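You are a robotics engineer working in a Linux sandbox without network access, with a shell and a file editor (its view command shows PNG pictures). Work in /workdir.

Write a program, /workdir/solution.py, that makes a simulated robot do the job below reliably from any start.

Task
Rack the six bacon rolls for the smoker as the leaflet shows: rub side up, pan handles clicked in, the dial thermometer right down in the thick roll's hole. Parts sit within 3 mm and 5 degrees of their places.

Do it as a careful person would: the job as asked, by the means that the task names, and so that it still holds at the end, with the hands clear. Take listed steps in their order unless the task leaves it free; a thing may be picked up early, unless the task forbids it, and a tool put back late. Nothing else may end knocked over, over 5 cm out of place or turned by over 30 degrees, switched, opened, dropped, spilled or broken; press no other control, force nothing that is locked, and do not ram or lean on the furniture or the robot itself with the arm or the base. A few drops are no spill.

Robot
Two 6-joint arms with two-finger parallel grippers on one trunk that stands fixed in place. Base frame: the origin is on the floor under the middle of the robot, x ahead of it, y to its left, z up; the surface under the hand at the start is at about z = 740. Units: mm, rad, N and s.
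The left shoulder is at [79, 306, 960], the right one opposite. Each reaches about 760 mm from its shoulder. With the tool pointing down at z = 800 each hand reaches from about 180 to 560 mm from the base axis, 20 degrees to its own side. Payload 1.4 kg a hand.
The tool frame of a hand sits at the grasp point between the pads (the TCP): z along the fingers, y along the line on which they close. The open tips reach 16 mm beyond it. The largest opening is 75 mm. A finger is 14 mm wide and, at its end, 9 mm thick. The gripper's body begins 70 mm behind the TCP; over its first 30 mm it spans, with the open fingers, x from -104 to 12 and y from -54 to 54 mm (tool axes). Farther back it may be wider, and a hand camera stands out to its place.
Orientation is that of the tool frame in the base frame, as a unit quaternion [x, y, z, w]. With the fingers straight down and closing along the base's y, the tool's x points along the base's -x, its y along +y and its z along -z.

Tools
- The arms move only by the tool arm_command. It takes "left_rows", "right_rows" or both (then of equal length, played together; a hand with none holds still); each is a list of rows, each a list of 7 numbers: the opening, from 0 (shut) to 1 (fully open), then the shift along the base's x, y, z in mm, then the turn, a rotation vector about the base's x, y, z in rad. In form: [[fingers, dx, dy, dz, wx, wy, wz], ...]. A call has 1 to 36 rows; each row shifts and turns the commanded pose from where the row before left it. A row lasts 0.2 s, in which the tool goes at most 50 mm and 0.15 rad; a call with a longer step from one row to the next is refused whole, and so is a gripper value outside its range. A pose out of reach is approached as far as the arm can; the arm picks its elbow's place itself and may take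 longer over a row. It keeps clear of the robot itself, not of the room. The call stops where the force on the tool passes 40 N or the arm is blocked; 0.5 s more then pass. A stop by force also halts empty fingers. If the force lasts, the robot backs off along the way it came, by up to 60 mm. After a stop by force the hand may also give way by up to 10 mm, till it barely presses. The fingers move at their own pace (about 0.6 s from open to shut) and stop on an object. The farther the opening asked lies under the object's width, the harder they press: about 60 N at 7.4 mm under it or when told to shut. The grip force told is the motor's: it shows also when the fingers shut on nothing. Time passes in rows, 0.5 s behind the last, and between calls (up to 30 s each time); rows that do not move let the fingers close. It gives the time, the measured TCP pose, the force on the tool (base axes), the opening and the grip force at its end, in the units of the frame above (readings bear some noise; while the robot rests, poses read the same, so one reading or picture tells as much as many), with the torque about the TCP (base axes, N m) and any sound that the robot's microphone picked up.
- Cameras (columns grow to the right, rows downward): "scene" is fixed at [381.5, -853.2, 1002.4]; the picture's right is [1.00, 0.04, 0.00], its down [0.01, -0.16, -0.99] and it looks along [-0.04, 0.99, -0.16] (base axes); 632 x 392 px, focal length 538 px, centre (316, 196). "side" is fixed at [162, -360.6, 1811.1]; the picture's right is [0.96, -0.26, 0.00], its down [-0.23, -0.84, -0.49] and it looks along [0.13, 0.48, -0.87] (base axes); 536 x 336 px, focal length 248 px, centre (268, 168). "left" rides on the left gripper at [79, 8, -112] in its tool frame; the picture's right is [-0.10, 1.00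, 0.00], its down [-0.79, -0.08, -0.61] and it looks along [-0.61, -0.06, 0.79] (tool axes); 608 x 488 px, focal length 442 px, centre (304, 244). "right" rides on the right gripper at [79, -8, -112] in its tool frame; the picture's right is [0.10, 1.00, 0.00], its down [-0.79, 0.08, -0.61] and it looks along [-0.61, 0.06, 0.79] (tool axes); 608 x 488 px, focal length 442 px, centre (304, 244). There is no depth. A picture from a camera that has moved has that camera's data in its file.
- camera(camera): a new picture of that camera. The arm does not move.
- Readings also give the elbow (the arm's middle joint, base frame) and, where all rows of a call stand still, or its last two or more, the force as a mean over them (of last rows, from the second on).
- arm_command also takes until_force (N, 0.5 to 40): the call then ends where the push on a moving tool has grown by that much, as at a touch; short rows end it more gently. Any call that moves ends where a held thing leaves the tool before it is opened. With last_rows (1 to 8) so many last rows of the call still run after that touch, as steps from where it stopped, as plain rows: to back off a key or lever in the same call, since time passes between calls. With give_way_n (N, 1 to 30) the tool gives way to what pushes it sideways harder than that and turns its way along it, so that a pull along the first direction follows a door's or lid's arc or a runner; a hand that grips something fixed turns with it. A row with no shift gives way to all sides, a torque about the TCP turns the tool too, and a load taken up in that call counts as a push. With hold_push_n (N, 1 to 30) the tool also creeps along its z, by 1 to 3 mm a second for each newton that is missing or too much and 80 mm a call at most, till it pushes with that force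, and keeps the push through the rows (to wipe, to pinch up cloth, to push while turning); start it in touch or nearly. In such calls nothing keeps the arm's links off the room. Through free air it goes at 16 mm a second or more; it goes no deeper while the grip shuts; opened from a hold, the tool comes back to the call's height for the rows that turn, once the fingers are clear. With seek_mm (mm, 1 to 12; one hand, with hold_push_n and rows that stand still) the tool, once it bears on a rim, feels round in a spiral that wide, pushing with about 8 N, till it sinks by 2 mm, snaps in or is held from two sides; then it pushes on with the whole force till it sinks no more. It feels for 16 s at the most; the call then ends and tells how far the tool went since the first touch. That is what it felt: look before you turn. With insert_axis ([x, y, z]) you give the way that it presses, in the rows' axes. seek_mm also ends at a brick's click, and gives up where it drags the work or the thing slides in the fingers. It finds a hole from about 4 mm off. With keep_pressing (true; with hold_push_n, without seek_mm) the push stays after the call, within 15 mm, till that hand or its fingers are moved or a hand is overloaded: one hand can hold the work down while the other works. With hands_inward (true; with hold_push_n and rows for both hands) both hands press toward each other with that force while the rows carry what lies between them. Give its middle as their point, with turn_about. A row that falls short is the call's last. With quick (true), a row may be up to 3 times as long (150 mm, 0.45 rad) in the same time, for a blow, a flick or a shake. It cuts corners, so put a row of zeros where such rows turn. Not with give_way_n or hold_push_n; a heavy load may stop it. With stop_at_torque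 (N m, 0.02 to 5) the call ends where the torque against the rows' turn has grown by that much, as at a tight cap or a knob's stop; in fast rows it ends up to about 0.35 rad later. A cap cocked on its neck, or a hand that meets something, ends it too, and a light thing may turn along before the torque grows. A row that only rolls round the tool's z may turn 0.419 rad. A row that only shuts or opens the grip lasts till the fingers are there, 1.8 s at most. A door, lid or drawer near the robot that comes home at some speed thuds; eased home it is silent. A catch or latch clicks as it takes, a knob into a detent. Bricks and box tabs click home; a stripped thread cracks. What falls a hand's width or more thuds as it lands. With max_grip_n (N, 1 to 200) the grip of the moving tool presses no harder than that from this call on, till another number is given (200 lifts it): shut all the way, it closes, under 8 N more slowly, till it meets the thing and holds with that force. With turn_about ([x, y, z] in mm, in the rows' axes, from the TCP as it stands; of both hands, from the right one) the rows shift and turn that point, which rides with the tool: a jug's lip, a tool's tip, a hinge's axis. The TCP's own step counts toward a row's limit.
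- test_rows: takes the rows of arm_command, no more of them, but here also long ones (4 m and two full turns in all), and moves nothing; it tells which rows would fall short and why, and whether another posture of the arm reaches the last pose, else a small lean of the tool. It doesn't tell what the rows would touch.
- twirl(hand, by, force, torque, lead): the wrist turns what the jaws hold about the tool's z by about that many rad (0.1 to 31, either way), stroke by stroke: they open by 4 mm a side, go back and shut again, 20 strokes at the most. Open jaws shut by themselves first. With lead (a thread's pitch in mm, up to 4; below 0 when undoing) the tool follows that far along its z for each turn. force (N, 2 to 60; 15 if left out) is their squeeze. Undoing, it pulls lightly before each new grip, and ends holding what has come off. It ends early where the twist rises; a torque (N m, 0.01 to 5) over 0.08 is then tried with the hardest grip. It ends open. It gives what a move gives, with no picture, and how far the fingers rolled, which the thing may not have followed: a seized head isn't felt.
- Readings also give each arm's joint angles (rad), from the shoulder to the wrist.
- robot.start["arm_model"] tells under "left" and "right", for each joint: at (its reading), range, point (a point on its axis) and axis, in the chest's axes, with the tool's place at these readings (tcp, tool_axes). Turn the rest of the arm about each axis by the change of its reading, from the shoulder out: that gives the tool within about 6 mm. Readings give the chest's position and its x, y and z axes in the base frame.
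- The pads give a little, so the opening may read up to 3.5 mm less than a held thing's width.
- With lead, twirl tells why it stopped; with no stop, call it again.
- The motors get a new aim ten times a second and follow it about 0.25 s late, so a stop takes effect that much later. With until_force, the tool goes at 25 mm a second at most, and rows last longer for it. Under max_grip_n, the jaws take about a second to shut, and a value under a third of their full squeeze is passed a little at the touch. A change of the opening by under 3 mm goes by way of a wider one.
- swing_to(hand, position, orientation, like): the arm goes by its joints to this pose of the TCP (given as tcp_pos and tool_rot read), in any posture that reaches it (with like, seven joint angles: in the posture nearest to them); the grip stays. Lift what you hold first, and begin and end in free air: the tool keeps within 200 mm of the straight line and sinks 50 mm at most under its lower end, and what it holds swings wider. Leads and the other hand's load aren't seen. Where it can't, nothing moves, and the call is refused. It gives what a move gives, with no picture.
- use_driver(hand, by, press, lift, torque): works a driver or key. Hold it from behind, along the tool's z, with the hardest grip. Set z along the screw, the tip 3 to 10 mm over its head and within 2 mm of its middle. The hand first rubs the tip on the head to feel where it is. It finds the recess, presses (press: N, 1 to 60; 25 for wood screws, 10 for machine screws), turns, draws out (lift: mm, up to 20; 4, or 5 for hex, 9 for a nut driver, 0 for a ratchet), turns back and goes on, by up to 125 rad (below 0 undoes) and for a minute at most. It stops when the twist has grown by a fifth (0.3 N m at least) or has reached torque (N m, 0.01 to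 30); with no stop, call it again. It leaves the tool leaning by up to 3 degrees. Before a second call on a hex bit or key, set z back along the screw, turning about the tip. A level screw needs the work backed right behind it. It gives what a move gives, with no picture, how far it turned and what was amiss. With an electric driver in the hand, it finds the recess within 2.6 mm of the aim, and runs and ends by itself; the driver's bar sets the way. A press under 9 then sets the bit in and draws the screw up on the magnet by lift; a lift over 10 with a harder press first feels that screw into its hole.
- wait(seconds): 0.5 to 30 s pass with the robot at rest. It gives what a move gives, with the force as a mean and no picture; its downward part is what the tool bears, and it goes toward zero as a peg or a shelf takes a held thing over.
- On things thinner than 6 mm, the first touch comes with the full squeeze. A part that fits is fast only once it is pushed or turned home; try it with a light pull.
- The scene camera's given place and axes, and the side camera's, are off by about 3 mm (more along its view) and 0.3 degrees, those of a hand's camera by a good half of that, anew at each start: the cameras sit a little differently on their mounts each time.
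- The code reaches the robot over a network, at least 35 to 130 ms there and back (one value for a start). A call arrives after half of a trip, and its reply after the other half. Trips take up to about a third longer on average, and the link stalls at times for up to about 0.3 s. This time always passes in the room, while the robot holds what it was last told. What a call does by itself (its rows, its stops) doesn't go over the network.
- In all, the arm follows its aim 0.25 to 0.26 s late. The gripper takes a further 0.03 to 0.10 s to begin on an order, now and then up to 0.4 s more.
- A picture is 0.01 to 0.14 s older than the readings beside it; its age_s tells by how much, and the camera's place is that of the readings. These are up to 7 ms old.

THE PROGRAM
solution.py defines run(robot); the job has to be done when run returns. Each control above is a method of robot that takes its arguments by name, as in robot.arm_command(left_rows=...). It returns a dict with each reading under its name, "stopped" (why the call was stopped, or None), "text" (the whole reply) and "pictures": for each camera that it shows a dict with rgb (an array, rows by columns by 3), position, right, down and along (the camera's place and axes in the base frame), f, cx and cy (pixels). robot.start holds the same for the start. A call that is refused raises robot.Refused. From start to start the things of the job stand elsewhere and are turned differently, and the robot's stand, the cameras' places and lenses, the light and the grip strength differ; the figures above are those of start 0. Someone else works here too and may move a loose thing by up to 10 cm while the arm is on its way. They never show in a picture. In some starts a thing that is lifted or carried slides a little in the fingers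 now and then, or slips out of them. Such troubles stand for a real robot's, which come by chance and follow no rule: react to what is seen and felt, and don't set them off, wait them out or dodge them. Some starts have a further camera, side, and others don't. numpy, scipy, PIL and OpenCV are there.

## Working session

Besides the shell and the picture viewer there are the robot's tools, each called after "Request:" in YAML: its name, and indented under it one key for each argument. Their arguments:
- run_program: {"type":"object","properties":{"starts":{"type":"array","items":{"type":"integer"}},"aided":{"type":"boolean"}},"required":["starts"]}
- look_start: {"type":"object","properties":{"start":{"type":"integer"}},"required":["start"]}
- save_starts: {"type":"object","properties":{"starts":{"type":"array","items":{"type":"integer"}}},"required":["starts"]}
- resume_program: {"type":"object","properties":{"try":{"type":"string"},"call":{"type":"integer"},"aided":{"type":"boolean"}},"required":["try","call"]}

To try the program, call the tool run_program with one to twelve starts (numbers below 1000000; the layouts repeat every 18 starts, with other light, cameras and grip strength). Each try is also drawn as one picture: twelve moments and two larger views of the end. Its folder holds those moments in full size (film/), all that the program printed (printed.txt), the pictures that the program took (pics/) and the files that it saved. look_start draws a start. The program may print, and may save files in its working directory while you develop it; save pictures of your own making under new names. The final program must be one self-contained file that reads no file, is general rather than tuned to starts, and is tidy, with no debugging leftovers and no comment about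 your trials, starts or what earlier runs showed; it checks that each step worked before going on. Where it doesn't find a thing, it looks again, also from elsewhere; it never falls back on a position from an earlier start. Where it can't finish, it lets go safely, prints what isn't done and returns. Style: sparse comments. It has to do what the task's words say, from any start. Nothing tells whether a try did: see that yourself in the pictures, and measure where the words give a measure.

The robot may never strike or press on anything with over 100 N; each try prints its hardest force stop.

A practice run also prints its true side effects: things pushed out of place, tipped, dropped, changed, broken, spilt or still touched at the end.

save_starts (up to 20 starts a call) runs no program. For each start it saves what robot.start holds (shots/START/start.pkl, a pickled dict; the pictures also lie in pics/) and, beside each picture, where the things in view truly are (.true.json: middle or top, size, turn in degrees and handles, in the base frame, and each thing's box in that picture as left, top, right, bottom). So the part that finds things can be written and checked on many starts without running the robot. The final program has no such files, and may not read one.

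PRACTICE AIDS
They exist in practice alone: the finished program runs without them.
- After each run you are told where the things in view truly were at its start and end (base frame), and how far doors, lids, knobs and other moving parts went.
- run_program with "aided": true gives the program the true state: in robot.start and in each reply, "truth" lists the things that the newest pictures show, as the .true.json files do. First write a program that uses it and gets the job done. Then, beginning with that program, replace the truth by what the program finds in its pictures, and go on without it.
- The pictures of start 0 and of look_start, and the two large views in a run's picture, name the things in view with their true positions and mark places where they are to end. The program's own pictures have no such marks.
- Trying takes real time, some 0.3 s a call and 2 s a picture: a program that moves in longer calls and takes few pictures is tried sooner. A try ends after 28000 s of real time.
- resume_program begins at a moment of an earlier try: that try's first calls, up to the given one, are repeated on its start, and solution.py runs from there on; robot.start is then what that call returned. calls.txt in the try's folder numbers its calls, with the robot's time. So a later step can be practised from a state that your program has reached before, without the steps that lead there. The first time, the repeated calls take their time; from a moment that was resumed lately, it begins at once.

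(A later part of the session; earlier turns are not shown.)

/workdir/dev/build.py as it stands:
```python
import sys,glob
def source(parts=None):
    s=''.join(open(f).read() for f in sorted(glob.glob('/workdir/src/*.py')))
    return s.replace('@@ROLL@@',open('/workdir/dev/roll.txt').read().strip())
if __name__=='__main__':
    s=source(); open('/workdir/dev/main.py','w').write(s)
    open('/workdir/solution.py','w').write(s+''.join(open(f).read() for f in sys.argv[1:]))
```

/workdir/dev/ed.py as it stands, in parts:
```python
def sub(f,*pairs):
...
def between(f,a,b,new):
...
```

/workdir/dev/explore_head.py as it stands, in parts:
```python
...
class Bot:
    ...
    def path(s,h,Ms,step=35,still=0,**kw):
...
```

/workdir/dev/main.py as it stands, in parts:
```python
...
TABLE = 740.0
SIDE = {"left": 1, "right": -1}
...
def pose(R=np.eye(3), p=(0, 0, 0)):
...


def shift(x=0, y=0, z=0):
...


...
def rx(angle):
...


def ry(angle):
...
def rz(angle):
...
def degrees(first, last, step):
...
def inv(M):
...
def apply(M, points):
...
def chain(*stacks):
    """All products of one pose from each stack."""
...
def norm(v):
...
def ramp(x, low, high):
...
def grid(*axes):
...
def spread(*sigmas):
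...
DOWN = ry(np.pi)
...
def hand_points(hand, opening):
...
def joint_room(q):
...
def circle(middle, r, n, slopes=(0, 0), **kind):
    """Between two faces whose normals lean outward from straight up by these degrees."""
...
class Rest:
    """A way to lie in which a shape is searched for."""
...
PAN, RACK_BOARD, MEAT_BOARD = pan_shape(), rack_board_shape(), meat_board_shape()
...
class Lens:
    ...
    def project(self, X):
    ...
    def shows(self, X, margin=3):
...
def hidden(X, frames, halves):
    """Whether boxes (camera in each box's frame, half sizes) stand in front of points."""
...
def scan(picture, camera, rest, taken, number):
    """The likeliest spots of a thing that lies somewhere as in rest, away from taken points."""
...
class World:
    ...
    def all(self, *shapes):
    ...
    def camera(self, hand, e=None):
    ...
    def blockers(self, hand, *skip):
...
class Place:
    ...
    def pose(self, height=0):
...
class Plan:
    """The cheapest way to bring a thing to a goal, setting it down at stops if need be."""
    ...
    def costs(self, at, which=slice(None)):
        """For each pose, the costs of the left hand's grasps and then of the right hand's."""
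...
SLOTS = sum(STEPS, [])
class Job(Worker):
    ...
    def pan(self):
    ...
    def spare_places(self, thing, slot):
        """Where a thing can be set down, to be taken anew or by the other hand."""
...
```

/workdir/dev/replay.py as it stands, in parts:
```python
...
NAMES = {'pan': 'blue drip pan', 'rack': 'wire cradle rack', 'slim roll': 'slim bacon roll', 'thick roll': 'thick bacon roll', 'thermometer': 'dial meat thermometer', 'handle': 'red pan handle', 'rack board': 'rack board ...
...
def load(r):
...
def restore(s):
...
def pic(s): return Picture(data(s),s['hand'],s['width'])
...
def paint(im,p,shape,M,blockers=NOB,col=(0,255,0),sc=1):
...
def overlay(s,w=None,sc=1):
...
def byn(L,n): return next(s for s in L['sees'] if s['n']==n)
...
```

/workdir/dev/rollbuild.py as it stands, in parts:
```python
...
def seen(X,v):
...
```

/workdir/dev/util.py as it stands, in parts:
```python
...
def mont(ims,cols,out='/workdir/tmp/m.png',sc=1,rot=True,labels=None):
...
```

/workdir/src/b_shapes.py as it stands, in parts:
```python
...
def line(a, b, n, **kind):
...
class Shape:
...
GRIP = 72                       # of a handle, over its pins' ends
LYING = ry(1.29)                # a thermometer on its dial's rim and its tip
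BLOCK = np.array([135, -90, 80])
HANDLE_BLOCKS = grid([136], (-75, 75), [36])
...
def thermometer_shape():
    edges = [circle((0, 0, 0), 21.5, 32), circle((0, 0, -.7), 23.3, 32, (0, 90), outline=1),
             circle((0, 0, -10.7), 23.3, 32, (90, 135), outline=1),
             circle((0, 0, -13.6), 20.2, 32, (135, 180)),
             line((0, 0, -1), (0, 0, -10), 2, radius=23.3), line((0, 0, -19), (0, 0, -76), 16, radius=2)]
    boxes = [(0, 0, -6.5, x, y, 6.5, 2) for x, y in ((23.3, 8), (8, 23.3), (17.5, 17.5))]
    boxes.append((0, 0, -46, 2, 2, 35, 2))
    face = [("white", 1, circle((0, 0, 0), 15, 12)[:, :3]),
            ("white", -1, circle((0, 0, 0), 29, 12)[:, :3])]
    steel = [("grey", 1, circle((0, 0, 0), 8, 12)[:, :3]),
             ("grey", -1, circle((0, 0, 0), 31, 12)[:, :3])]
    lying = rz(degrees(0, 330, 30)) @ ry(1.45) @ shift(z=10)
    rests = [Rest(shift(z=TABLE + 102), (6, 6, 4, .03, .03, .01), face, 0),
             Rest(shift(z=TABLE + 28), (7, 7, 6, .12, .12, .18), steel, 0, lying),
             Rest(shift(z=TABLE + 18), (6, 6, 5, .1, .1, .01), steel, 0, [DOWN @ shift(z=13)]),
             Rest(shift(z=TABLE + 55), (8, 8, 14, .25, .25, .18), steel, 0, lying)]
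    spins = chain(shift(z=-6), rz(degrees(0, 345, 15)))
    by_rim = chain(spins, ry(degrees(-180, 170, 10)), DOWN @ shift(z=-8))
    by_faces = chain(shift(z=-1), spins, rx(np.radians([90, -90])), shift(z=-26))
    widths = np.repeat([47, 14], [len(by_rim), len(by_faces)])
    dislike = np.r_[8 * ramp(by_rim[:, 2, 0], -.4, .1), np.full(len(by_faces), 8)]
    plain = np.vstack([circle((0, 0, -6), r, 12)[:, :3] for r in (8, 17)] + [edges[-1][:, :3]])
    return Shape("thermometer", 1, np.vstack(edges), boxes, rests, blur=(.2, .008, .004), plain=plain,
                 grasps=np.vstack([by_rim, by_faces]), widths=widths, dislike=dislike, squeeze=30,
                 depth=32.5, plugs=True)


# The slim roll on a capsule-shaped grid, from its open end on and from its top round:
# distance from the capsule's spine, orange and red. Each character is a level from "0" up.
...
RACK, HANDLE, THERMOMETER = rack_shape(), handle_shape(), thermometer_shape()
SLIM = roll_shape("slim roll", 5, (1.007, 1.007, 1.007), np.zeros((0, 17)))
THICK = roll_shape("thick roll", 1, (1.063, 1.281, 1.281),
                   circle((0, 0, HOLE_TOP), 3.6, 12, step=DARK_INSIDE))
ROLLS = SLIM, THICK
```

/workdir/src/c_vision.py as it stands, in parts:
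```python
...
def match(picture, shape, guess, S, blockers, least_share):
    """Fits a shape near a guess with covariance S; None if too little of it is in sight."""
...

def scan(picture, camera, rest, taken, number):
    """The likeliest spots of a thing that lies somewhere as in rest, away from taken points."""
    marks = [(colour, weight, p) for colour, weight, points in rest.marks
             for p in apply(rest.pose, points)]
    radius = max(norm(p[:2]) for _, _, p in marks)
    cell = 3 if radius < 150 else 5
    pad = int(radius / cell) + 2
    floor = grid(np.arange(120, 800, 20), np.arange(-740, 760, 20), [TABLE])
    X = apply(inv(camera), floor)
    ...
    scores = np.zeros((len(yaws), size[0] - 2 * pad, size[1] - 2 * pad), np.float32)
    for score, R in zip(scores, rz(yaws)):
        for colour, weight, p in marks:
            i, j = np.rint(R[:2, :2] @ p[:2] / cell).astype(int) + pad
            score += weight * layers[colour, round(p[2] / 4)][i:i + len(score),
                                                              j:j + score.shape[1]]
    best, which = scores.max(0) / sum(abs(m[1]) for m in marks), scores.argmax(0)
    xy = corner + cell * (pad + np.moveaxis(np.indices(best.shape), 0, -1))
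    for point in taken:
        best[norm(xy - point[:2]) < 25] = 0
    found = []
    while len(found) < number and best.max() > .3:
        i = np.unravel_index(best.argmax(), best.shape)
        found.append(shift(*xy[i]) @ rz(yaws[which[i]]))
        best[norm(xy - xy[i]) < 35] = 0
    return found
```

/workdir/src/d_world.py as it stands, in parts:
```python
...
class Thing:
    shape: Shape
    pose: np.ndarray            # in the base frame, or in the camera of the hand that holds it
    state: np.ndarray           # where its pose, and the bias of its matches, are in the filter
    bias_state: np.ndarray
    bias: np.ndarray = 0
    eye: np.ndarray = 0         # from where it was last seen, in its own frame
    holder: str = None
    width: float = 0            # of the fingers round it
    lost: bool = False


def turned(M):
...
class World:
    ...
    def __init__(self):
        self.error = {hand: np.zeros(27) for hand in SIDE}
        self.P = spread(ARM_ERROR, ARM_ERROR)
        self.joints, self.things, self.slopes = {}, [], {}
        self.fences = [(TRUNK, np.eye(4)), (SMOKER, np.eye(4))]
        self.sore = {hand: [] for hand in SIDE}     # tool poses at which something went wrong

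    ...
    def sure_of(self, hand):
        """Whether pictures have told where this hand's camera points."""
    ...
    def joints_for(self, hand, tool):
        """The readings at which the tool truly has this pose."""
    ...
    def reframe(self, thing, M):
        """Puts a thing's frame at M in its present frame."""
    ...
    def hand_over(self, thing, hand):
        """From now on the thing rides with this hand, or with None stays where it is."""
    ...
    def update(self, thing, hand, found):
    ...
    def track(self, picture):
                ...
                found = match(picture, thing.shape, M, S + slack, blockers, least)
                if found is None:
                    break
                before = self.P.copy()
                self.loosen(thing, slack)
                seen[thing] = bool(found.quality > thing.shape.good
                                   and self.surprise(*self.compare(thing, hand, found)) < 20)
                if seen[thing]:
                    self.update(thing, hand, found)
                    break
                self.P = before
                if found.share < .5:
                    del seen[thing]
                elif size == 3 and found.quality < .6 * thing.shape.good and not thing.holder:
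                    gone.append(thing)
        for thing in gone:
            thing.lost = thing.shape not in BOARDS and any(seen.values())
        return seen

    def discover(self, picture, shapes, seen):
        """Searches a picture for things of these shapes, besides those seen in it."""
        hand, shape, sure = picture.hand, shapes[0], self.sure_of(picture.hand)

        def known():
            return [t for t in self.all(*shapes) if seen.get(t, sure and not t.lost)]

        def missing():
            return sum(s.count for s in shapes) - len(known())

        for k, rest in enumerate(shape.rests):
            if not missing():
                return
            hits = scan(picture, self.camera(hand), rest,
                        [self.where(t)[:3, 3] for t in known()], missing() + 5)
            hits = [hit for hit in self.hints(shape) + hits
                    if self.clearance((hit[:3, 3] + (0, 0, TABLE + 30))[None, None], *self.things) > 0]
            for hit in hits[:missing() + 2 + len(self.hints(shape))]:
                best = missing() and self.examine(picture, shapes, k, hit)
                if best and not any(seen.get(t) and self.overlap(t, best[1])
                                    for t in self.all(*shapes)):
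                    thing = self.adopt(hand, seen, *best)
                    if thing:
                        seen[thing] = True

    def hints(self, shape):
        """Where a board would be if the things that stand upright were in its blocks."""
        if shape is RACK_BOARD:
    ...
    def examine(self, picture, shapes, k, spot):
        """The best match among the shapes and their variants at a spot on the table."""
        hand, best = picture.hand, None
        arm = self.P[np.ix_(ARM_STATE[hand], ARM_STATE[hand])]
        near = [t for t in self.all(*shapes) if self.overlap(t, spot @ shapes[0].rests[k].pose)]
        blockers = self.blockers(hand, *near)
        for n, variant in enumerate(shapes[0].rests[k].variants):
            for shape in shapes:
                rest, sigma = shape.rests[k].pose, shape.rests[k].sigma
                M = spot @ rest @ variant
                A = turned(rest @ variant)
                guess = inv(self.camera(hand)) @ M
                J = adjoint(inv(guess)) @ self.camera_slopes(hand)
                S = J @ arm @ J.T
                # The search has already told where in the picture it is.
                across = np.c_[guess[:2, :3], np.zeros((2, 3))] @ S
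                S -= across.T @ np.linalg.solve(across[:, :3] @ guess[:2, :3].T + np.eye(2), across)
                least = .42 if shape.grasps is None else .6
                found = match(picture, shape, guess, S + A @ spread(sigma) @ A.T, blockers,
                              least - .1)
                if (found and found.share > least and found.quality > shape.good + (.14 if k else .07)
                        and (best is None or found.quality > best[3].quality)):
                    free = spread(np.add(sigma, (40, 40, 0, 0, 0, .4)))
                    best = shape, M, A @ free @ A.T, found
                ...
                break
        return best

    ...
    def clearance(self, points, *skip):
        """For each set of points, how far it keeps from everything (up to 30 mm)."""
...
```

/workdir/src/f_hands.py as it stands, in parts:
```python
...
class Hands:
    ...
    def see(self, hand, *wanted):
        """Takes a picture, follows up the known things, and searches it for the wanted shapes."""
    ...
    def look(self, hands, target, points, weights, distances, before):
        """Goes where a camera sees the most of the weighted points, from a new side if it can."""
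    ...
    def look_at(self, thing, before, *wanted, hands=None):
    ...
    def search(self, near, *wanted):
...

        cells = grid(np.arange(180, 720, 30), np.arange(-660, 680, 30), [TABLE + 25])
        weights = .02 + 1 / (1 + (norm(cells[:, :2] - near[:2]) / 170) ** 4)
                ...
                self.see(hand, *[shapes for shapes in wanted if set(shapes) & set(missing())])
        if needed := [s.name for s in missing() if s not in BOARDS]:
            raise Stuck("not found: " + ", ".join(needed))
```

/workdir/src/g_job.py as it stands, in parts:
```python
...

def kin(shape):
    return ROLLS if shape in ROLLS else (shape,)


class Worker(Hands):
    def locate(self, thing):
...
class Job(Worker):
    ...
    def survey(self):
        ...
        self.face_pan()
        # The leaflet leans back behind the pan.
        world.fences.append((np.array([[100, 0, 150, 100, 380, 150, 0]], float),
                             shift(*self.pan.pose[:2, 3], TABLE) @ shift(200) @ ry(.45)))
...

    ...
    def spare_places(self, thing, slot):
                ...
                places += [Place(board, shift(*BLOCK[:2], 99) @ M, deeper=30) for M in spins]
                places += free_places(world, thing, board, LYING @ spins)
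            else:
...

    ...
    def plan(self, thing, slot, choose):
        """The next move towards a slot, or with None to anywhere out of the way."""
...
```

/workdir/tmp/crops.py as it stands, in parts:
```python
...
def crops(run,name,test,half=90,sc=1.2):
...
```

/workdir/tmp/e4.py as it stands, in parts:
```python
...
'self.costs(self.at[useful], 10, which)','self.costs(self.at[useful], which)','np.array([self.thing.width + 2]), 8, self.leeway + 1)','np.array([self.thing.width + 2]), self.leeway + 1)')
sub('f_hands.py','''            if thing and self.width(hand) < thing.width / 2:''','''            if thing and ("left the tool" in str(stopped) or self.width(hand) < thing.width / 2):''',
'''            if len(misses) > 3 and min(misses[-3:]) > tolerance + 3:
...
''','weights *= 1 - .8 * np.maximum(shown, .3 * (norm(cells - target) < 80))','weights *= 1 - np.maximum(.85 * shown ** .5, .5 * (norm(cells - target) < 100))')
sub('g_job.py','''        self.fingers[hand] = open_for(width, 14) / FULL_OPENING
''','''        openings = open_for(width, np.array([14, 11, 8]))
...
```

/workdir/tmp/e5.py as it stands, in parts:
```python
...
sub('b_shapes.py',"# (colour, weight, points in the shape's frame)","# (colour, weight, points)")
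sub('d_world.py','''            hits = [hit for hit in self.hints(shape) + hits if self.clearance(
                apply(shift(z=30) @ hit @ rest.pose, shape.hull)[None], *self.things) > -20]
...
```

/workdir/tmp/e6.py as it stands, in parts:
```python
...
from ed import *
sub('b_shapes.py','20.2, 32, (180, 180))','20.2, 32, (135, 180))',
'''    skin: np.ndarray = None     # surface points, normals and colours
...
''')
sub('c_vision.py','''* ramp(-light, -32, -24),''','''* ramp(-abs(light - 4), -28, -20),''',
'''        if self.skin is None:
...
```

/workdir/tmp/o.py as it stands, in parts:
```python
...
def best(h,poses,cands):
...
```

Request:
run_program:
  starts: [15,3,7,14]
  aided: true

```text
start 15: the program ran to its end; ended at 204 s after 68 calls; force stops 0; side effects: none; picture: runs/025_start15/film.png
truly, at the start (base frame, mm): blue drip pan middle [415.0, -8.0, 755.0], turned -90.0 degrees; wire cradle rack middle [320.0, -324.0, 763.0], turned -91.0 degrees; wire cradle rack middle [458.0, -328.0, 763.0], turned -91.0 degrees; slim bacon roll middle [361.0, 416.0, 768.0], turned 19.0 degrees; slim bacon roll middle [316.0, 317.0, 768.0], turned -98.0 degrees; slim bacon roll middle [312.0, 235.0, 768.0], turned -94.0 degrees; slim bacon roll middle [446.0, 224.0, 768.0], turned -97.0 degrees; slim bacon roll middle [454.0, 302.0, 768.0], turned -92.0 degrees; thick bacon roll middle [502.0, 415.0, 773.0], turned 132.0 degrees; dial meat thermometer middle [552.0, 178.0, 765.0], turned 86.0 degrees; red pan handle middle [556.0, -255.0, 795.0], turned -1.0 degrees; red pan handle middle [552.0, -405.0, 795.0], turned -1.0 degrees; rack board middle [418.0, -327.0, 758.0], turned -91.0 degrees; white meat board middle [418.0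, 308.0, 780.0], turned -95.0 degrees
truly, at the end (base frame, mm): blue drip pan middle [415.0, -8.0, 755.0], turned -90.0 degrees; wire cradle rack middle [320.0, -324.0, 763.0], turned -91.0 degrees; wire cradle rack middle [458.0, -328.0, 763.0], turned -91.0 degrees; slim bacon roll middle [361.0, 416.0, 768.0], turned 19.0 degrees; slim bacon roll middle [316.0, 317.0, 768.0], turned -98.0 degrees; slim bacon roll middle [312.0, 235.0, 768.0], turned -94.0 degrees; slim bacon roll middle [446.0, 224.0, 768.0], turned -97.0 degrees; slim bacon roll middle [454.0, 302.0, 768.0], turned -92.0 degrees; thick bacon roll middle [502.0, 415.0, 773.0], turned 132.0 degrees; dial meat thermometer middle [552.0, 178.0, 765.0], turned 86.0 degrees; red pan handle middle [556.0, -255.0, 795.0], turned -1.0 degrees; red pan handle middle [552.0, -405.0, 795.0], turned -1.0 degrees; rack board middle [418.0, -327.0, 758.0], turned -91.0 degrees; white meat board middle [418.0, 308.0, 780.0], turned -95.0 degrees
truly, parts that move: smoker lid turns from 0 (shut) to 102 (open) degrees: -0 at the start, -0 to -0 on the way, -0 at the end; smoker chimney cap turns from 0 (shut) to 100 (open) degrees: 100 at the start, 100 to 100 on the way, 100 at the end
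Stopped: found no way to take the thermometer. Not done: thermometer, left handle, right handle

start 3: the program ran to its end; ended at 191 s after 77 calls; force stops 0; side effects: none; picture: runs/025_start3/film.png
truly, at the start (base frame, mm): blue drip pan middle [315.0, 42.0, 755.0], turned -90.0 degrees; wire cradle rack middle [230.0, -267.0, 763.0], turned -89.0 degrees; wire cradle rack middle [368.0, -265.0, 763.0], turned -89.0 degrees; slim bacon roll middle [229.0, 455.0, 768.0], turned -12.0 degrees; slim bacon roll middle [208.0, 348.0, 768.0], turned -95.0 degrees; slim bacon roll middle [208.0, 266.0, 768.0], turned -91.0 degrees; slim bacon roll middle [342.0, 262.0, 768.0], turned -94.0 degrees; slim bacon roll middle [347.0, 341.0, 768.0], turned -89.0 degrees; thick bacon roll middle [353.0, 423.0, 773.0], turned -93.0 degrees; dial meat thermometer middle [442.0, 250.0, 798.0], turned -92.0 degrees; red pan handle middle [463.0, -189.0, 795.0], turned 1.0 degrees; red pan handle middle [465.0, -339.0, 795.0], turned 1.0 degrees; rack board middle [328.0, -266.0, 758.0], turned -89.0 degrees; white meat board middle [310.0, 345.0, 780.0], turned -92.0 degrees
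truly, at the end (base frame, mm): blue drip pan middle [315.0, 42.0, 755.0], turned -90.0 degrees; wire cradle rack middle [230.0, -267.0, 763.0], turned -89.0 degrees; wire cradle rack middle [368.0, -265.0, 763.0], turned -89.0 degrees; slim bacon roll middle [229.0, 455.0, 768.0], turned -12.0 degrees; slim bacon roll middle [208.0, 348.0, 768.0], turned -95.0 degrees; slim bacon roll middle [208.0, 266.0, 768.0], turned -91.0 degrees; slim bacon roll middle [342.0, 262.0, 768.0], turned -94.0 degrees; slim bacon roll middle [347.0, 341.0, 768.0], turned -89.0 degrees; thick bacon roll middle [353.0, 423.0, 773.0], turned -93.0 degrees; dial meat thermometer middle [468.0, 326.0, 790.0], turned -63.0 degrees; red pan handle middle [463.0, -189.0, 795.0], turned 1.0 degrees; red pan handle middle [465.0, -339.0, 795.0], turned 1.0 degrees; white meat board middle [310.0, 345.0, 780.0], turned -92.0 degrees; rack board middle [328.0, -266.0, 758.0], turned -89.0 degrees
thermometer: dropped on purpose
Stopped: found no way to take the thermometer. Not done: thermometer, left handle, right handle

start 7: the program ran to its end; ended at 171 s after 57 calls; force stops 0; side effects: none; picture: runs/025_start7/film.png
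truly, at the start (base frame, mm): blue drip pan middle [365.0, -58.0, 755.0], turned -90.0 degrees; wire cradle rack middle [271.0, -401.0, 763.0], turned -90.0 degrees; wire cradle rack middle [409.0, -401.0, 763.0], turned -90.0 degrees; slim bacon roll middle [279.0, 406.0, 766.0], turned -179.0 degrees; slim bacon roll middle [262.0, 268.0, 768.0], turned -91.0 degrees; slim bacon roll middle [268.0, 186.0, 768.0], turned -87.0 degrees; slim bacon roll middle [402.0, 191.0, 768.0], turned -90.0 degrees; slim bacon roll middle [401.0, 270.0, 768.0], turned -85.0 degrees; thick bacon roll middle [401.0, 353.0, 773.0], turned -89.0 degrees; dial meat thermometer middle [502.0, 187.0, 798.0], turned -88.0 degrees; red pan handle middle [506.0, -327.0, 795.0], turned 0.0 degrees; red pan handle middle [505.0, -477.0, 795.0], turned 0.0 degrees; rack board middle [369.0, -401.0, 758.0], turned -90.0 degrees; white meat board middle [364.0, 272.0, 780.0], turned -88.0 degrees
truly, at the end (base frame, mm): blue drip pan middle [365.0, -58.0, 755.0], turned -90.0 degrees; wire cradle rack middle [271.0, -401.0, 763.0], turned -90.0 degrees; wire cradle rack middle [409.0, -401.0, 763.0], turned -90.0 degrees; slim bacon roll middle [279.0, 406.0, 766.0], turned -179.0 degrees; slim bacon roll middle [262.0, 268.0, 768.0], turned -91.0 degrees; slim bacon roll middle [268.0, 186.0, 768.0], turned -87.0 degrees; slim bacon roll middle [402.0, 191.0, 768.0], turned -90.0 degrees; slim bacon roll middle [401.0, 270.0, 768.0], turned -85.0 degrees; thick bacon roll middle [401.0, 353.0, 773.0], turned -89.0 degrees; dial meat thermometer middle [452.0, 251.0, 763.0], turned -123.0 degrees; red pan handle middle [506.0, -327.0, 795.0], turned 0.0 degrees; red pan handle middle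 [505.0, -477.0, 795.0], turned 0.0 degrees; rack board middle [369.0, -401.0, 758.0], turned -90.0 degrees; white meat board middle [364.0, 272.0, 780.0], turned -88.0 degrees
truly, parts that move: smoker chimney cap turns from 0 (shut) to 100 (open) degrees: 100 at the start, 100 to 100 on the way, 100 at the end; smoker lid turns from 0 (shut) to 102 (open) degrees: -0 at the start, -0 to -0 on the way, -0 at the end
thermometer: dropped on purpose
Stopped: found no way to take the thermometer. Not done: thermometer, left handle, right handle

start 14: the program ran to its end; ended at 153 s after 50 calls; force stops 0; side effects: none; picture: runs/025_start14/film.png
truly, at the start (base frame, mm): blue drip pan middle [465.0, 42.0, 755.0], turned -90.0 degrees; wire cradle rack middle [372.0, -270.0, 763.0], turned -89.0 degrees; wire cradle rack middle [510.0, -266.0, 763.0], turned -89.0 degrees; slim bacon roll middle [341.0, 449.0, 768.0], turned 79.0 degrees; slim bacon roll middle [368.0, 363.0, 768.0], turned -95.0 degrees; slim bacon roll middle [368.0, 281.0, 768.0], turned -91.0 degrees; slim bacon roll middle [502.0, 276.0, 768.0], turned -94.0 degrees; slim bacon roll middle [507.0, 355.0, 768.0], turned -89.0 degrees; thick bacon roll middle [540.0, 522.0, 767.0], turned -57.0 degrees; dial meat thermometer middle [602.0, 265.0, 798.0], turned -92.0 degrees; red pan handle middle [604.0, -189.0, 795.0], turned 1.0 degrees; red pan handle middle [608.0, -339.0, 795.0], turned 1.0 degrees; white meat board middle [470.0, 359.0, 780.0], turned -92.0 degrees; rack board middle [470.0, -267.0, 758.0], turned -89.0 degrees
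truly, at the end (base frame, mm): blue drip pan middle [465.0, 42.0, 755.0], turned -90.0 degrees; wire cradle rack middle [372.0, -270.0, 763.0], turned -89.0 degrees; wire cradle rack middle [510.0, -266.0, 763.0], turned -89.0 degrees; slim bacon roll middle [341.0, 449.0, 768.0], turned 79.0 degrees; slim bacon roll middle [368.0, 363.0, 768.0], turned -95.0 degrees; slim bacon roll middle [368.0, 281.0, 768.0], turned -91.0 degrees; slim bacon roll middle [502.0, 276.0, 768.0], turned -94.0 degrees; slim bacon roll middle [507.0, 355.0, 768.0], turned -89.0 degrees; thick bacon roll middle [540.0, 522.0, 767.0], turned -57.0 degrees; dial meat thermometer middle [542.0, 468.0, 782.0], turned -32.0 degrees; red pan handle middle [604.0, -189.0, 795.0], turned 1.0 degrees; red pan handle middle [608.0, -339.0, 795.0], turned 1.0 degrees; white meat board middle [470.0, 359.0, 780.0], turned -92.0 degrees; rack board middle [470.0, -267.0, 758.0], turned -89.0 degrees
thermometer: dropped on purpose
Stopped: found no way to take the thermometer. Not done: thermometer, left handle, right handle
```

```bash
cd /workdir && for s in 15 3 7 14; do echo == $s; grep -A40 "DROP\|WORK_ON" runs/025_start$s/notes.txt | grep -o "^ #[0-9]* . [0-9.]*s\|ther[^,]*\(,[^,]*,[^,]*,[^,)]*)\)\?\|DROP.*" | tr '\n' ' ' | cut -c1-900; echo; done; cat > tmp/t13.py <<'E'
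import sys; sys.path.insert(0,'/workdir/dev')
from replay import *
def job_at(run,n=None):
    L=load(run); s=L['sees'][-1] if n is None else byn(L,n); j=Job.__new__(Job); j.world=restore(s['post']); j.done={}; j.tries=Counter(); return j,L,s
if __name__=='__main__':
  ims=[]
  for st in (15,3,7,14):
    j,L,s=job_at(f'025_start{st}'); w=j.world; t=w.all(THERMOMETER)[0]
    tr=[u for u in s['truth'] if 'therm' in u['name']]
    print(st,t.pose[:3,3],t.pose[:3,2],tr and (tr[0]['centre'],tr[0]['yaw'],tr[0]['tilt']))
    for lee in (0,1):
        c=Plan(w,t,[],leeway=lee).costs(t.pose[None]).reshape(2,-1); print(' feasible',(c<np.inf).sum(1),c.min(1), (c[:,-48:]<np.inf).sum(1))
    t0=time.time(); sp=j.spare_places(t,SLOTS[8]); print(' spare',len(sp),time.time()-t0)
    ims.append(overlay(s)[:410])
  mont(ims,2,sc=1)
E
python tmp/t13.py
```

```text
== 15
thermometer 

== 3
thermometer ther left w=47 at [434.1 236.1 837.5] z=[0.32  #63 l 0.3s ther 0.89/0.8  #65 l 0.2s ther 0.92/0.8  #67 l 0.2s ther 0.90/0.8  #71 l 0.1s ther 0.84/0.9 (1.0,-0.6,-0.8;0,1) DROP thermometer [355.7 362.9 943. ] thermometer ther  #75 l 2.4s ther 0.92/1.0** 

== 7
thermometer ther left w=47 at [510.5 180.7 840.5] z=[0.33  #28 l 0.2s ther 0.93/0.8  #31 l 0.1s ther 0.93/0.8  #33 l 0.1s ther 0.89/0.8  #36 l 0.1s ther 0.73/0.9 (0.3,0.4,-1.1;0,1) DROP thermometer [473.6 228.8 951.9] thermometer ther  #40 l 3.7s  #42 l 4.6s  #44 l 2.4s  #47 r 3.3s  #49 r 5.0s  #53 l 4.8s  #55 l 4.8s ther 0.85/0.5* (-315.5,-406.6,30.6;0,20) 

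== 14
thermometer ther left w=47 at [596.1 259.  838.7] z=[0.49  #35 l 0.1s ther 0.94/0.8  #37 l 0.1s ther 0.92/0.8  #39 l 0.2s ther 0.93/0.8  #44 l 0.2s ther 0.74/1.0 (-0.7,-0.2,0.2;0,0) DROP thermometer [538.5 456.  939.5] thermometer ther  #48 l 2.4s ther 0.81/0.7** (-9.1,-9.0,16.7;0,44) 

15 [181.82 290.15 821.64] [ 0.98 -0.02 -0.21] ([552.0, 178.0, 765.0], 86.0, 94)
 feasible [0 0] [inf inf] [0 0]
 feasible [0 0] [inf inf] [0 0]
 spare 104 0.03808116912841797
3 [461.81 311.42 748.59] [-0.    0.01 -1.  ] ([468.0, 326.0, 790.0], -63.0, 180)
 feasible [0 0] [inf inf] [0 0]
 feasible [0 0] [inf inf] [0 0]
 spare 100 0.038423776626586914
7 [ 176.79 -150.65  792.4 ] [ 1.   -0.02 -0.04] ([452.0, 251.0, 763.0], -123.0, 72)
 feasible [0 0] [inf inf] [0 0]
 feasible [0 0] [inf inf] [0 0]
 spare 72 0.038845062255859375
14 [534.46 493.16 803.35] [0.24 0.96 0.13] ([542.0, 468.0, 782.0], -32.0, 39)
 feasible [0 0] [inf inf] [0 0]
 feasible [0 0] [inf inf] [0 0]
 spare 180 0.03641152381896973
```

```bash
cd /workdir && cat > tmp/t14.py <<'E'
import sys; sys.path.insert(0,'/workdir/dev'); sys.path.insert(0,'/workdir/tmp')
from crops import *
c=[]
for st in (7,3,14): c+=crops(f'025_start{st}','thermometer',lambda t:t['tilt']>20,70,1.5)
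c+=crops('025_start15','thermometer',lambda t:t['tilt']>20,70,1.5)[:24-len(c)]
mont([i for _,i in c][:24],6,sc=1,labels=[str(n) for n,_ in c][:24])
E
python tmp/t14.py
```

```text
(no output)
```

View /workdir/tmp/m.png

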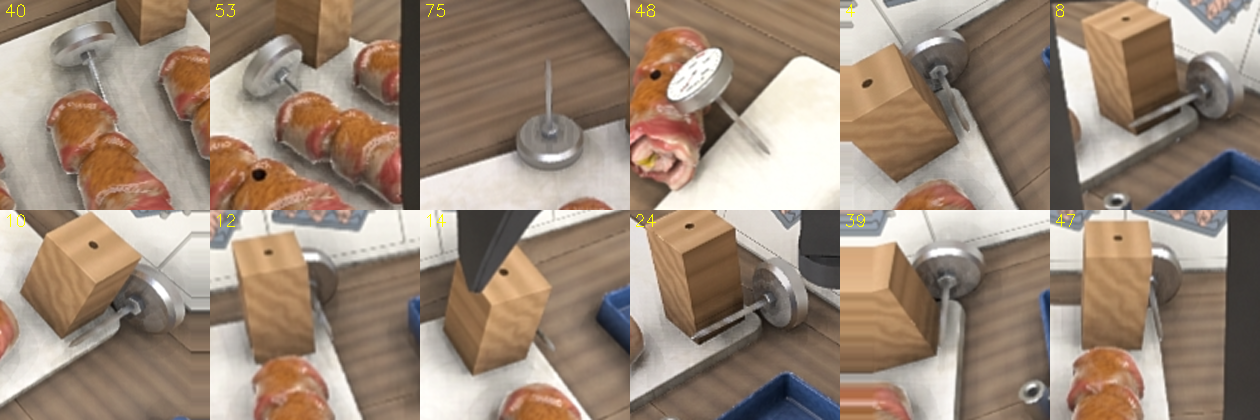

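```bash
cd /workdir && cat > tmp/t15.py <<'E'
import sys; sys.path.insert(0,'/workdir/dev')
from replay import *
import main
cases=[]
for run in ('020_start15','025_start15','025_start7','025_start3','025_start14')+tuple(sys.argv[1:]):
    L=load(run); pan=[t for u in L['sees'] for t in u['truth'] or [] if t['name']==NAMES['pan']][0]
    for s in L['sees']:
        tr=[t for t in s['truth'] or [] if 'therm' in t['name'] and t['tilt']>20]; w=restore(s['post'])
        if not tr or not w.all(PAN) or any(t.holder for t in w.things): continue
        t=tr[0]; P=w.all(PAN)[0].pose; P=P if P[0,0]>0 else P@rz(np.pi); G=P@inv(shift(*pan['centre'][:2],740))
        dial={'15':(587,176,762),'7':(478,262,775),'3':(468,326,757),'14':(537,488,808)}[run.split('start')[1]]
        D=apply(G,np.array([dial],float)); p=pic(s); C=w.camera(s['hand']); X=apply(inv(C),D)
        if p.shows(X,12)[0] and not hidden(X,*w.blockers(s['hand'],*w.all(THERMOMETER)))[0]: cases.append((run[-2:]+':'+str(s['n']),p,C,X,w,P[0,3]))
print([c[0] for c in cases])
def rank(fn,marks):
    out=[]
    for name,p,C,X,w,px in cases:
        light,orange,red=np.moveaxis(cv2.GaussianBlur(p.colour,(0,0),1),2,0)
        p.likeness=lambda c:((2*fn(light,orange)-1)*(p.room[...,0]>0)).astype('f4')
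        hits=[h for h in scan(p,C,Rest(shift(z=768),0,marks,0),[],60) if px-200<h[0,3]<px+200]
        d=[norm(p.project(apply(inv(C),(h[:3,3]+(0,0,768))[None]))-p.project(X))[0]*X[0,2]/p.f for h in hits]
        k=next((i for i,x in enumerate(d) if x<22),None); out.append('-' if k is None else f'{k}({d[k]:.0f})')
    return ' '.join(out)
ring=lambda r:circle((0,0,0),r,12)[:,:3]
M1=[('g',1,ring(8)),('g',-1,ring(31))]; M2=[('g',1,ring(6)),('g',1,ring(14)),('g',-.7,ring(34))]
grey=lambda l,o:ramp(-abs(o-4),-21,-12)*ramp(-abs(l-4),-28,-20)
def busy(a,b,s):
    def f(l,o):
        plain=ramp(-abs(o-4),-21,-12)*ramp(l,-25,-15); g=np.hypot(*np.gradient(l))
        return plain*ramp(cv2.GaussianBlur(np.minimum(g,2.5)*plain,(0,0),s),a,b)
    return f
def hat(l,o):
    plain=ramp(-abs(o-4),-21,-12)*ramp(l,-25,-15)
    return plain*np.maximum(ramp(-l,-32,-24),ramp(cv2.morphologyEx(l,cv2.MORPH_BLACKHAT,np.ones((61,61))),3,9))
for n,f in (('grey',grey),('hat',hat),('b.2-.6/4',busy(.2,.6,4)),('b.3-.8/6',busy(.3,.8,6)),('b.2-1/8',busy(.2,1,8))):
    for m in (M1,M2): print(n,len(m),rank(f,m))
E
python tmp/t15.py
```

```text
['15:4', '15:8', '15:10', '15:26', '15:40', '15:42', '15:46', '15:48', '15:50', '15:52', '15:56', '15:60', '15:62', '15:66', '15:4', '15:8', '15:10', '15:39', 't7:40', 't7:44', 't7:53', 't3:75', '14:48']
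grey 2 0(9) 0(11) 0(16) 0(7) 0(4) 0(4) - 0(3) 1(9) 16(6) 0(5) 0(6) 0(1) - 0(9) 0(11) 0(19) 0(6) 0(12) 1(9) 1(12) 0(2) 1(10)
grey 3 0(4) 0(6) 0(15) 0(8) 2(5) 0(3) 5(20) 0(5) 0(18) 2(21) 0(5) 0(8) 0(2) 6(20) 0(5) 0(5) 0(15) 0(6) 0(7) - 0(10) 0(4) 4(10)
hat 2 0(9) 1(10) 0(21) 0(12) 3(8) 1(9) - 0(10) 3(20) 17(6) 0(8) 4(6) 1(11) - 0(9) 3(21) 0(21) 0(8) 0(5) 0(7) 3(10) 2(10) 1(8)
hat 3 0(4) 0(9) 0(15) 0(8) 3(8) 1(11) 5(20) 1(5) 0(18) 2(21) 0(5) 0(8) 0(6) 6(20) 0(5) 0(18) 0(13) 0(9) 0(7) 0(3) 0(5) 0(5) 5(7)
b.2-.6/4 2 0(12) 13(1) 6(21) 4(12) 2(8) 4(8) 11(4) 2(1) 13(10) 4(17) 4(17) 14(17) 3(7) 12(5) 0(12) 13(4) 4(19) 6(14) 13(22) 2(16) 4(19) 11(11) 1(3)
b.2-.6/4 3 0(8) 3(18) 0(4) 0(7) 1(17) 0(17) 16(18) 0(18) 1(8) 1(17) 0(8) 2(0) 0(9) 0(18) 0(4) 3(18) 0(2) 2(10) 0(13) 0(10) 4(13) 4(5) 1(5)
b.3-.8/6 2 1(12) 13(1) 5(21) 4(12) 3(6) 4(8) 13(3) 1(9) 10(5) 5(17) 3(17) 14(17) 1(7) 13(5) 0(12) 13(4) 3(19) 6(14) 6(18) 1(16) 7(19) 7(11) 1(3)
b.3-.8/6 3 0(8) 2(18) 0(4) 0(7) 1(12) 0(17) 0(16) 0(11) 1(13) 1(17) 0(8) 1(2) 0(9) 0(18) 0(8) 2(18) 0(2) 1(10) 0(13) 0(12) 4(13) 0(5) 0(3)
b.2-1/8 2 1(12) 13(1) 0(21) 3(12) 2(6) 2(8) 9(3) 0(9) 7(5) 5(18) 1(17) 11(17) 0(7) 10(5) 1(12) 13(4) 0(19) 4(14) 6(15) 0(4) 7(19) 5(11) 0(3)
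b.2-1/8 3 0(8) 2(18) 0(4) 0(8) 1(9) 0(15) 0(4) 0(11) 1(8) 1(17) 0(5) 1(2) 0(9) 0(18) 0(8) 2(18) 0(2) 1(10) 0(10) 0(10) 2(13) 0(5) 0(3)
```

```bash
cd /workdir && cat > tmp/t16.py <<'E'
import sys; sys.path.insert(0,'/workdir/dev')
from replay import *
ims=[];lab=[]
for run,n in (('020_start15',4),('020_start15',10),('020_start15',26),('020_start15',62),('025_start15',39),('025_start7',40),('025_start7',53),('025_start14',48)):
    L=load(run); pan=[t for u in L['sees'] for t in u['truth'] or [] if t['name']==NAMES['pan']][0]; s=byn(L,n)
    t=[t for t in s['truth'] if 'therm' in t['name']][0]; w=restore(s['post']); P=w.all(PAN)[0].pose; P=P if P[0,0]>0 else P@rz(np.pi); G=P@inv(shift(*pan['centre'][:2],740))
    p=pic(s); C=w.camera(s['hand']); B=w.blockers(s['hand'],*w.all(THERMOMETER)); best=None
    for yaw in ([-4] if '15' in run[-2:] else np.arange(0,360,10)):
      for rep in range(1):
        M=inv(C)@G@shift(*t['centre'])@rz(np.radians(yaw))@ry(np.radians(t['tilt']))@shift(z=40.5)
        m=match(p,THERMOMETER,M,spread(4,4,4,.06,.06,.01),B,.3)
        if m and (best is None or m.quality>best.quality): best=m; by=yaw
    m=best; print(run,n,by,t['yaw'],m.quality,m.share)
    sc=6; im=cv2.resize(cv2.imread(s['file']),None,fx=sc,fy=sc,interpolation=cv2.INTER_CUBIC); paint(im,p,THERMOMETER,m.pose,B,sc=sc)
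    X=apply(m.pose,np.array([[0,0,-22.]])); u=(p.project(X)[0]+.5)*sc; k=int(100*p.f/X[0,2]*sc)
    ims.append(cv2.resize(cv2.getRectSubPix(im,(k,k),tuple(map(float,u))),(330,330))); lab.append(f'{n} {m.quality:.2f}')
mont(ims,4,labels=lab)
E
python tmp/t16.py
```

```text
020_start15 4 -4 86.0 0.5510385864469437 1.0
020_start15 10 -4 86.0 0.7257172828327962 0.7402597402597403
020_start15 26 -4 86.0 0.7342152574243537 0.8051948051948052
020_start15 62 -4 86.0 0.6646507493658929 0.8289473684210527
025_start15 39 -4 86.0 0.809836823797997 0.7682926829268293
025_start7 40 0 -123.0 0.6960562310795024 0.782608695652174
025_start7 53 130 -123.0 0.8568995181879085 0.24390243902439024
025_start14 48 120 -32.0 0.8882327763424313 0.6666666666666666
```

View /workdir/tmp/m.png

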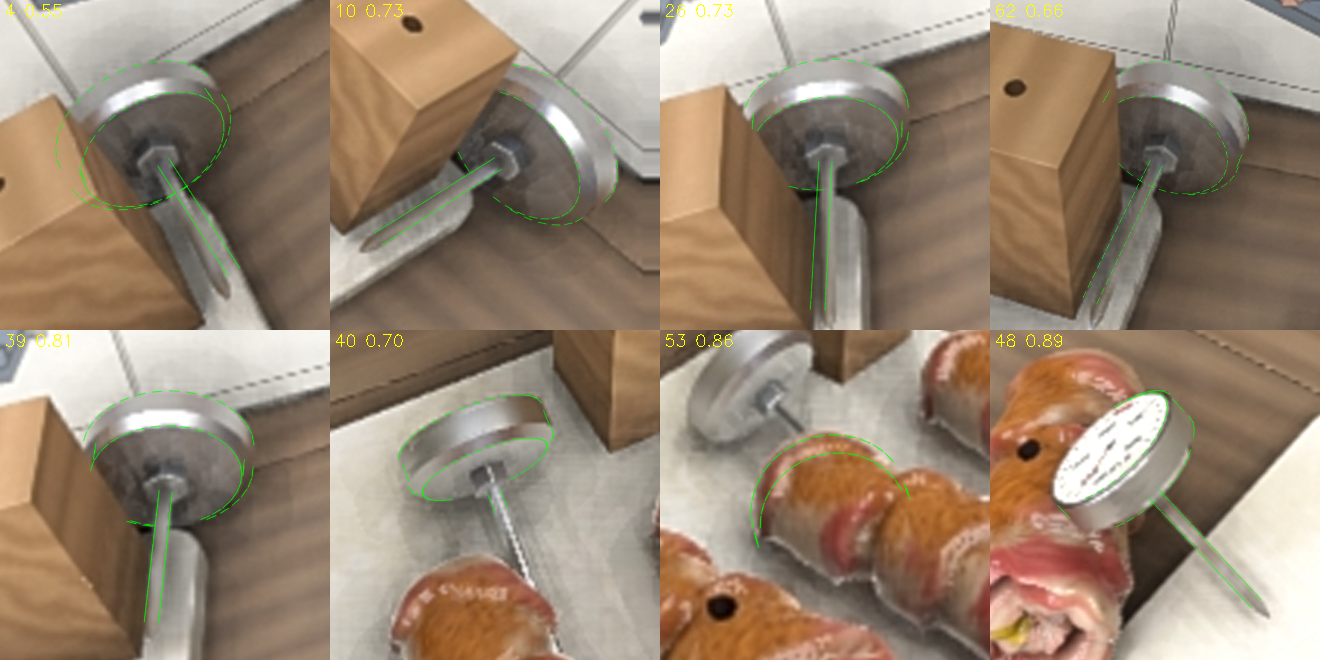

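```bash
cd /workdir && cat > tmp/e7.py <<'E'
import sys; sys.path.insert(0,'/workdir/dev')
from ed import *
between('b_shapes.py','    lying = rz(','# The slim roll on','''    lying, leaning = (chain(rz(degrees(0, 330, 30)), ry(np.array(tilts)), shift(z=10))
                      for tilts in ([1.45], [.7, 1.3, 1.9]))
    rests = [Rest(shift(z=TABLE + 102), (6, 6, 4, .03, .03, .01), face, 0),
             Rest(shift(z=TABLE + 28), (7, 7, 6, .12, .12, .18), steel, 0, lying),
             Rest(shift(z=TABLE + 18), (6, 6, 5, .1, .1, .01), steel, 0, [DOWN @ shift(z=13)]),
             Rest(shift(z=TABLE + 60), (8, 8, 14, .2, .2, .18), steel, 0, leaning)]
    spins, upright = rz(degrees(0, 345, 15)), ry(degrees(-120, 120, 10))
    sideways = ry(np.r_[degrees(70, 120, 5), -degrees(70, 120, 5)])
    by_rim = np.vstack([chain(shift(z=-6), spins, upright, DOWN @ shift(z=-8)),
                        chain(shift(z=-1), spins, sideways, DOWN @ shift(z=-11))])
    by_faces = chain(shift(z=-7), spins, rx(np.radians([90, -90])), shift(z=-26))
    by_stem = chain(shift(z=-50), spins, ry(degrees(50, 310, 13)), DOWN @ shift(z=-7))
    counts = [len(by_rim), len(by_faces), len(by_stem)]
    dislike = np.r_[8 * ramp(by_rim[:, 2, 0], -.4, .1) + norm(by_rim[:, :3, 3] - (0, 0, -6)) - 8,
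                    np.repeat([8, 16], counts[1:])]
    plain = np.vstack([circle((0, 0, -6), r, 12)[:, :3] for r in (8, 17)] + [edges[-1][:, :3]])
    return Shape("thermometer", 1, np.vstack(edges), boxes, rests, blur=(.2, .008, .004), good=.6,
                 plain=plain, grasps=np.vstack([by_rim, by_faces, by_stem]),
                 widths=np.repeat([47, 14, 4], counts), dislike=dislike, squeeze=30, depth=32.5,
                 plugs=True)


''')
sub('b_shapes.py',"LYING = ry(1.29)                # a thermometer on its dial's rim and its tip\n","",
"             line((0, 0, -1), (0, 0, -10), 2, radius=23.3), line((0, 0, -19), (0, 0, -76), 16, radius=2)]",
"             line((0, 0, -1), (0, 0, -10), 2, radius=23.3),\n             line((0, 0, -19), (0, 0, -76), 16, radius=2)]")
sub('g_job.py','LYING @ spins','ry(np.pi / 2) @ spins',
'''        # The leaflet leans back behind the pan.
''','''        # The table begins before the pan, and the leaflet leans back behind it.
        world.edge = self.pan.pose[0, 3] - 215
''')
sub('c_vision.py','def scan(picture, camera, rest, taken, number):','def scan(picture, camera, rest, taken, edge, number):',
'''    for point in taken:
''','''    best[xy[..., 0] < edge] = 0
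    for point in taken:
''')
sub('d_world.py','''    lost: bool = False
''','''    lost: bool = False
    doubts: int = 0             # looks since it was found lying oddly, till another view agrees
''','''        self.sore = {''','''        self.edge = 100                             # of the table, at the robot's side
        self.sore = {''','''for t in known()], missing() + 5)''','''for t in known()], self.edge, missing() + 5)''',
'''                    self.update(thing, hand, found)
                    break
''','''                    self.update(thing, hand, found)
                    thing.doubts = 0
                    break
''','''                        seen[thing] = True

''','''                        seen[thing] = True
                        thing.doubts = max(thing.doubts, int(k > 0 or best[1][2, 2] < .9))

''','(.14 if k else .07)','.07')
between('f_hands.py','        cells = grid(np.arange(180','        if needed :=','''        world, before = self.world, []
        cells = grid(np.arange(world.edge + 45, 730, 30), np.arange(-660, 680, 30), [TABLE + 25])
        weights = .02 + 1 / (1 + (norm(cells[:, :2] - near[:2]) / 170) ** 4)
        for _ in range(36):
            if thing := next((t for t in world.things if t.doubts), None):
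                thing.doubts += 1
                self.look_at(thing, before, kin(thing.shape))
                if thing.lost or thing.doubts > 3:
                    thing.lost, thing.doubts = True, 0
                continue
            if not missing():
                return
            crowd = np.exp(-(norm(cells[:, None] - cells) / 110) ** 2) @ weights
            target = cells[crowd.argmax()]
            hands = [h for h in SIDE if SIDE[h] * target[1] > -150 and world.sure_of(h)]
            hand, shown = self.look(hands or list(SIDE), target, cells, weights, (330, 420), before)
            weights *= 1 - np.maximum(.85 * shown ** .5, .5 * (norm(cells - target) < 100))
            if hand:
                self.see(hand, *[shapes for shapes in wanted if set(shapes) & set(missing())])
''')
sub('g_job.py','''def kin(shape):
    return ROLLS if shape in ROLLS else (shape,)


''','')
sub('b_shapes.py','''ROLLS = SLIM, THICK
''','''ROLLS = SLIM, THICK


def kin(shape):
    return ROLLS if shape in ROLLS else (shape,)
''')
E
python tmp/e7.py; cat > tmp/t17.py <<'E'
import sys; sys.path.insert(0,'/workdir/dev'); sys.path.insert(0,'/workdir/tmp')
from t13 import *
print(len(THERMOMETER.grasps),np.unique(THERMOMETER.widths,return_counts=True))
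def setup(run,centre,yaw,tilt):
    j,L,s=job_at(run); w=j.world; t=w.all(THERMOMETER)[0]; pan=[t for u in L['sees'] for t in u['truth'] or [] if t['name']==NAMES['pan']][0]
    G=j.pan.pose@inv(shift(*pan['centre'][:2],740)); t.pose=G@shift(*centre)@rz(np.radians(yaw))@ry(np.radians(tilt))@shift(z=40.5); t.lost=False
    for u,sl in zip(w.all(RACK)+w.all(SLIM)+w.all(THICK),SLOTS): u.pose=j.pan.pose@sl.offset; j.done[sl]=u
    return j,t
def sim(j,t,slot):
    w=j.world
    for k in range(4):
        t0=time.time(); c,*how=j.plan(t,slot,Plan.pick)
        if c==np.inf: print('  STUCK',time.time()-t0); return
        h,g,wd=how; T=t.pose@g; print(f'  pick {h} c={c:.0f} w={wd} z={T[:3,2]} y={T[:3,1]} clear={w.clearance(apply(T,hand_points(h,wd+8))[None],t)} room={joint_room(w.joints_for(h,T)):.2f} {time.time()-t0:.0f}s')
        w.joints[h]=w.joints_for(h,T); w.slopes.clear(); w.hand_over(t,h); t.width=wd-2; t0=time.time()
        c,p=j.plan(t,slot,Plan.put); T=p.pose()@g; print(f'  put c={c:.0f} at {p.pose()[:3,3]} up={p.pose()[:3,2]} z={T[:3,2]} y={T[:3,1]} q={w.joints_for(h,T)} {time.time()-t0:.0f}s'); t.holder=None; t.pose=p.pose()
        if p.final: return
if __name__=='__main__':
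  for run,*a in (('025_start15',(552,178,765),-4,94),('020_start15',(552,178,765),-4,94),('025_start3',(468,326,790),0,180),('025_start7',(452,251,763),5,72)):
    print(run); j,t=setup(run,*a)
    if run[:3]=='020':
        for u in j.world.all(HANDLE): j.world.reframe(u,shift(z=72))
    sim(j,t,SLOTS[8])
E
sed -i 's/t=w.all(THERMOMETER)\[0\]; pan/t=(w.all(THERMOMETER) or [w.add(THERMOMETER)])[0]; pan/' tmp/t17.py; python tmp/t17.py
```

```text
1584 (array([ 4, 14, 47]), array([ 408,   48, 1128]))
025_start15
  pick left c=40 w=47 z=[ 0.48  0.39 -0.78] y=[0.11 0.86 0.5 ] clear=[-2.66] room=0.38 45s
  put c=19 at [357.69 319.82 773.53] up=[ 0.63 -0.78 -0.  ] z=[ 0.31 -0.39 -0.87] y=[ 0.78  0.63 -0.  ] q=[0.23 0.23 2.49 0.16 0.5  1.06] 24s
  pick left c=5 w=47 z=[-0.31  0.39 -0.87] y=[ 0.78  0.63 -0.  ] clear=[13.07] room=0.53 0s
  put c=4 at [362.55  -3.85 850.56] up=[ 0. -0.  1.] z=[ 0.6  -0.62 -0.5 ] y=[ 0.72  0.69 -0.  ] q=[-0.8   0.27  2.52 -0.7   0.02  0.01] 0s
020_start15
  STUCK 34.46504020690918
025_start3
  pick left c=38 w=4 z=[ 0.67 -0.42 -0.62] y=[ 0.53  0.85 -0.  ] clear=[30.] room=0.75 21s
  put c=19 at [247.46 385.03 773.54] up=[0.07 1.   0.  ] z=[ 0.04  0.61 -0.79] y=[ 1.   -0.07 -0.  ] q=[-0.48  0.54  2.48  0.49 -0.61  1.01] 20s
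  pick left c=5 w=47 z=[-0.04 -0.64 -0.77] y=[-1.    0.07  0.  ] clear=[12.65] room=0.55 0s
  put c=3 at [238.    35.26 850.68] up=[ 0. -0.  1.] z=[ 0.17 -0.75 -0.64] y=[ 0.97  0.22 -0.  ] q=[-0.73 -0.03  2.65 -0.22  0.42  0.39] 0s
025_start7
  pick left c=9 w=47 z=[-0.04 -0.   -1.  ] y=[-0.06  1.    0.  ] clear=[0.87] room=0.53 0s
  put c=6 at [306.68 -55.98 850.57] up=[ 0. -0.  1.] z=[ 0.22 -0.91 -0.34] y=[ 0.97  0.24 -0.  ] q=[-0.81  0.4   2.55 -1.01  0.47  0.22] 0s
```

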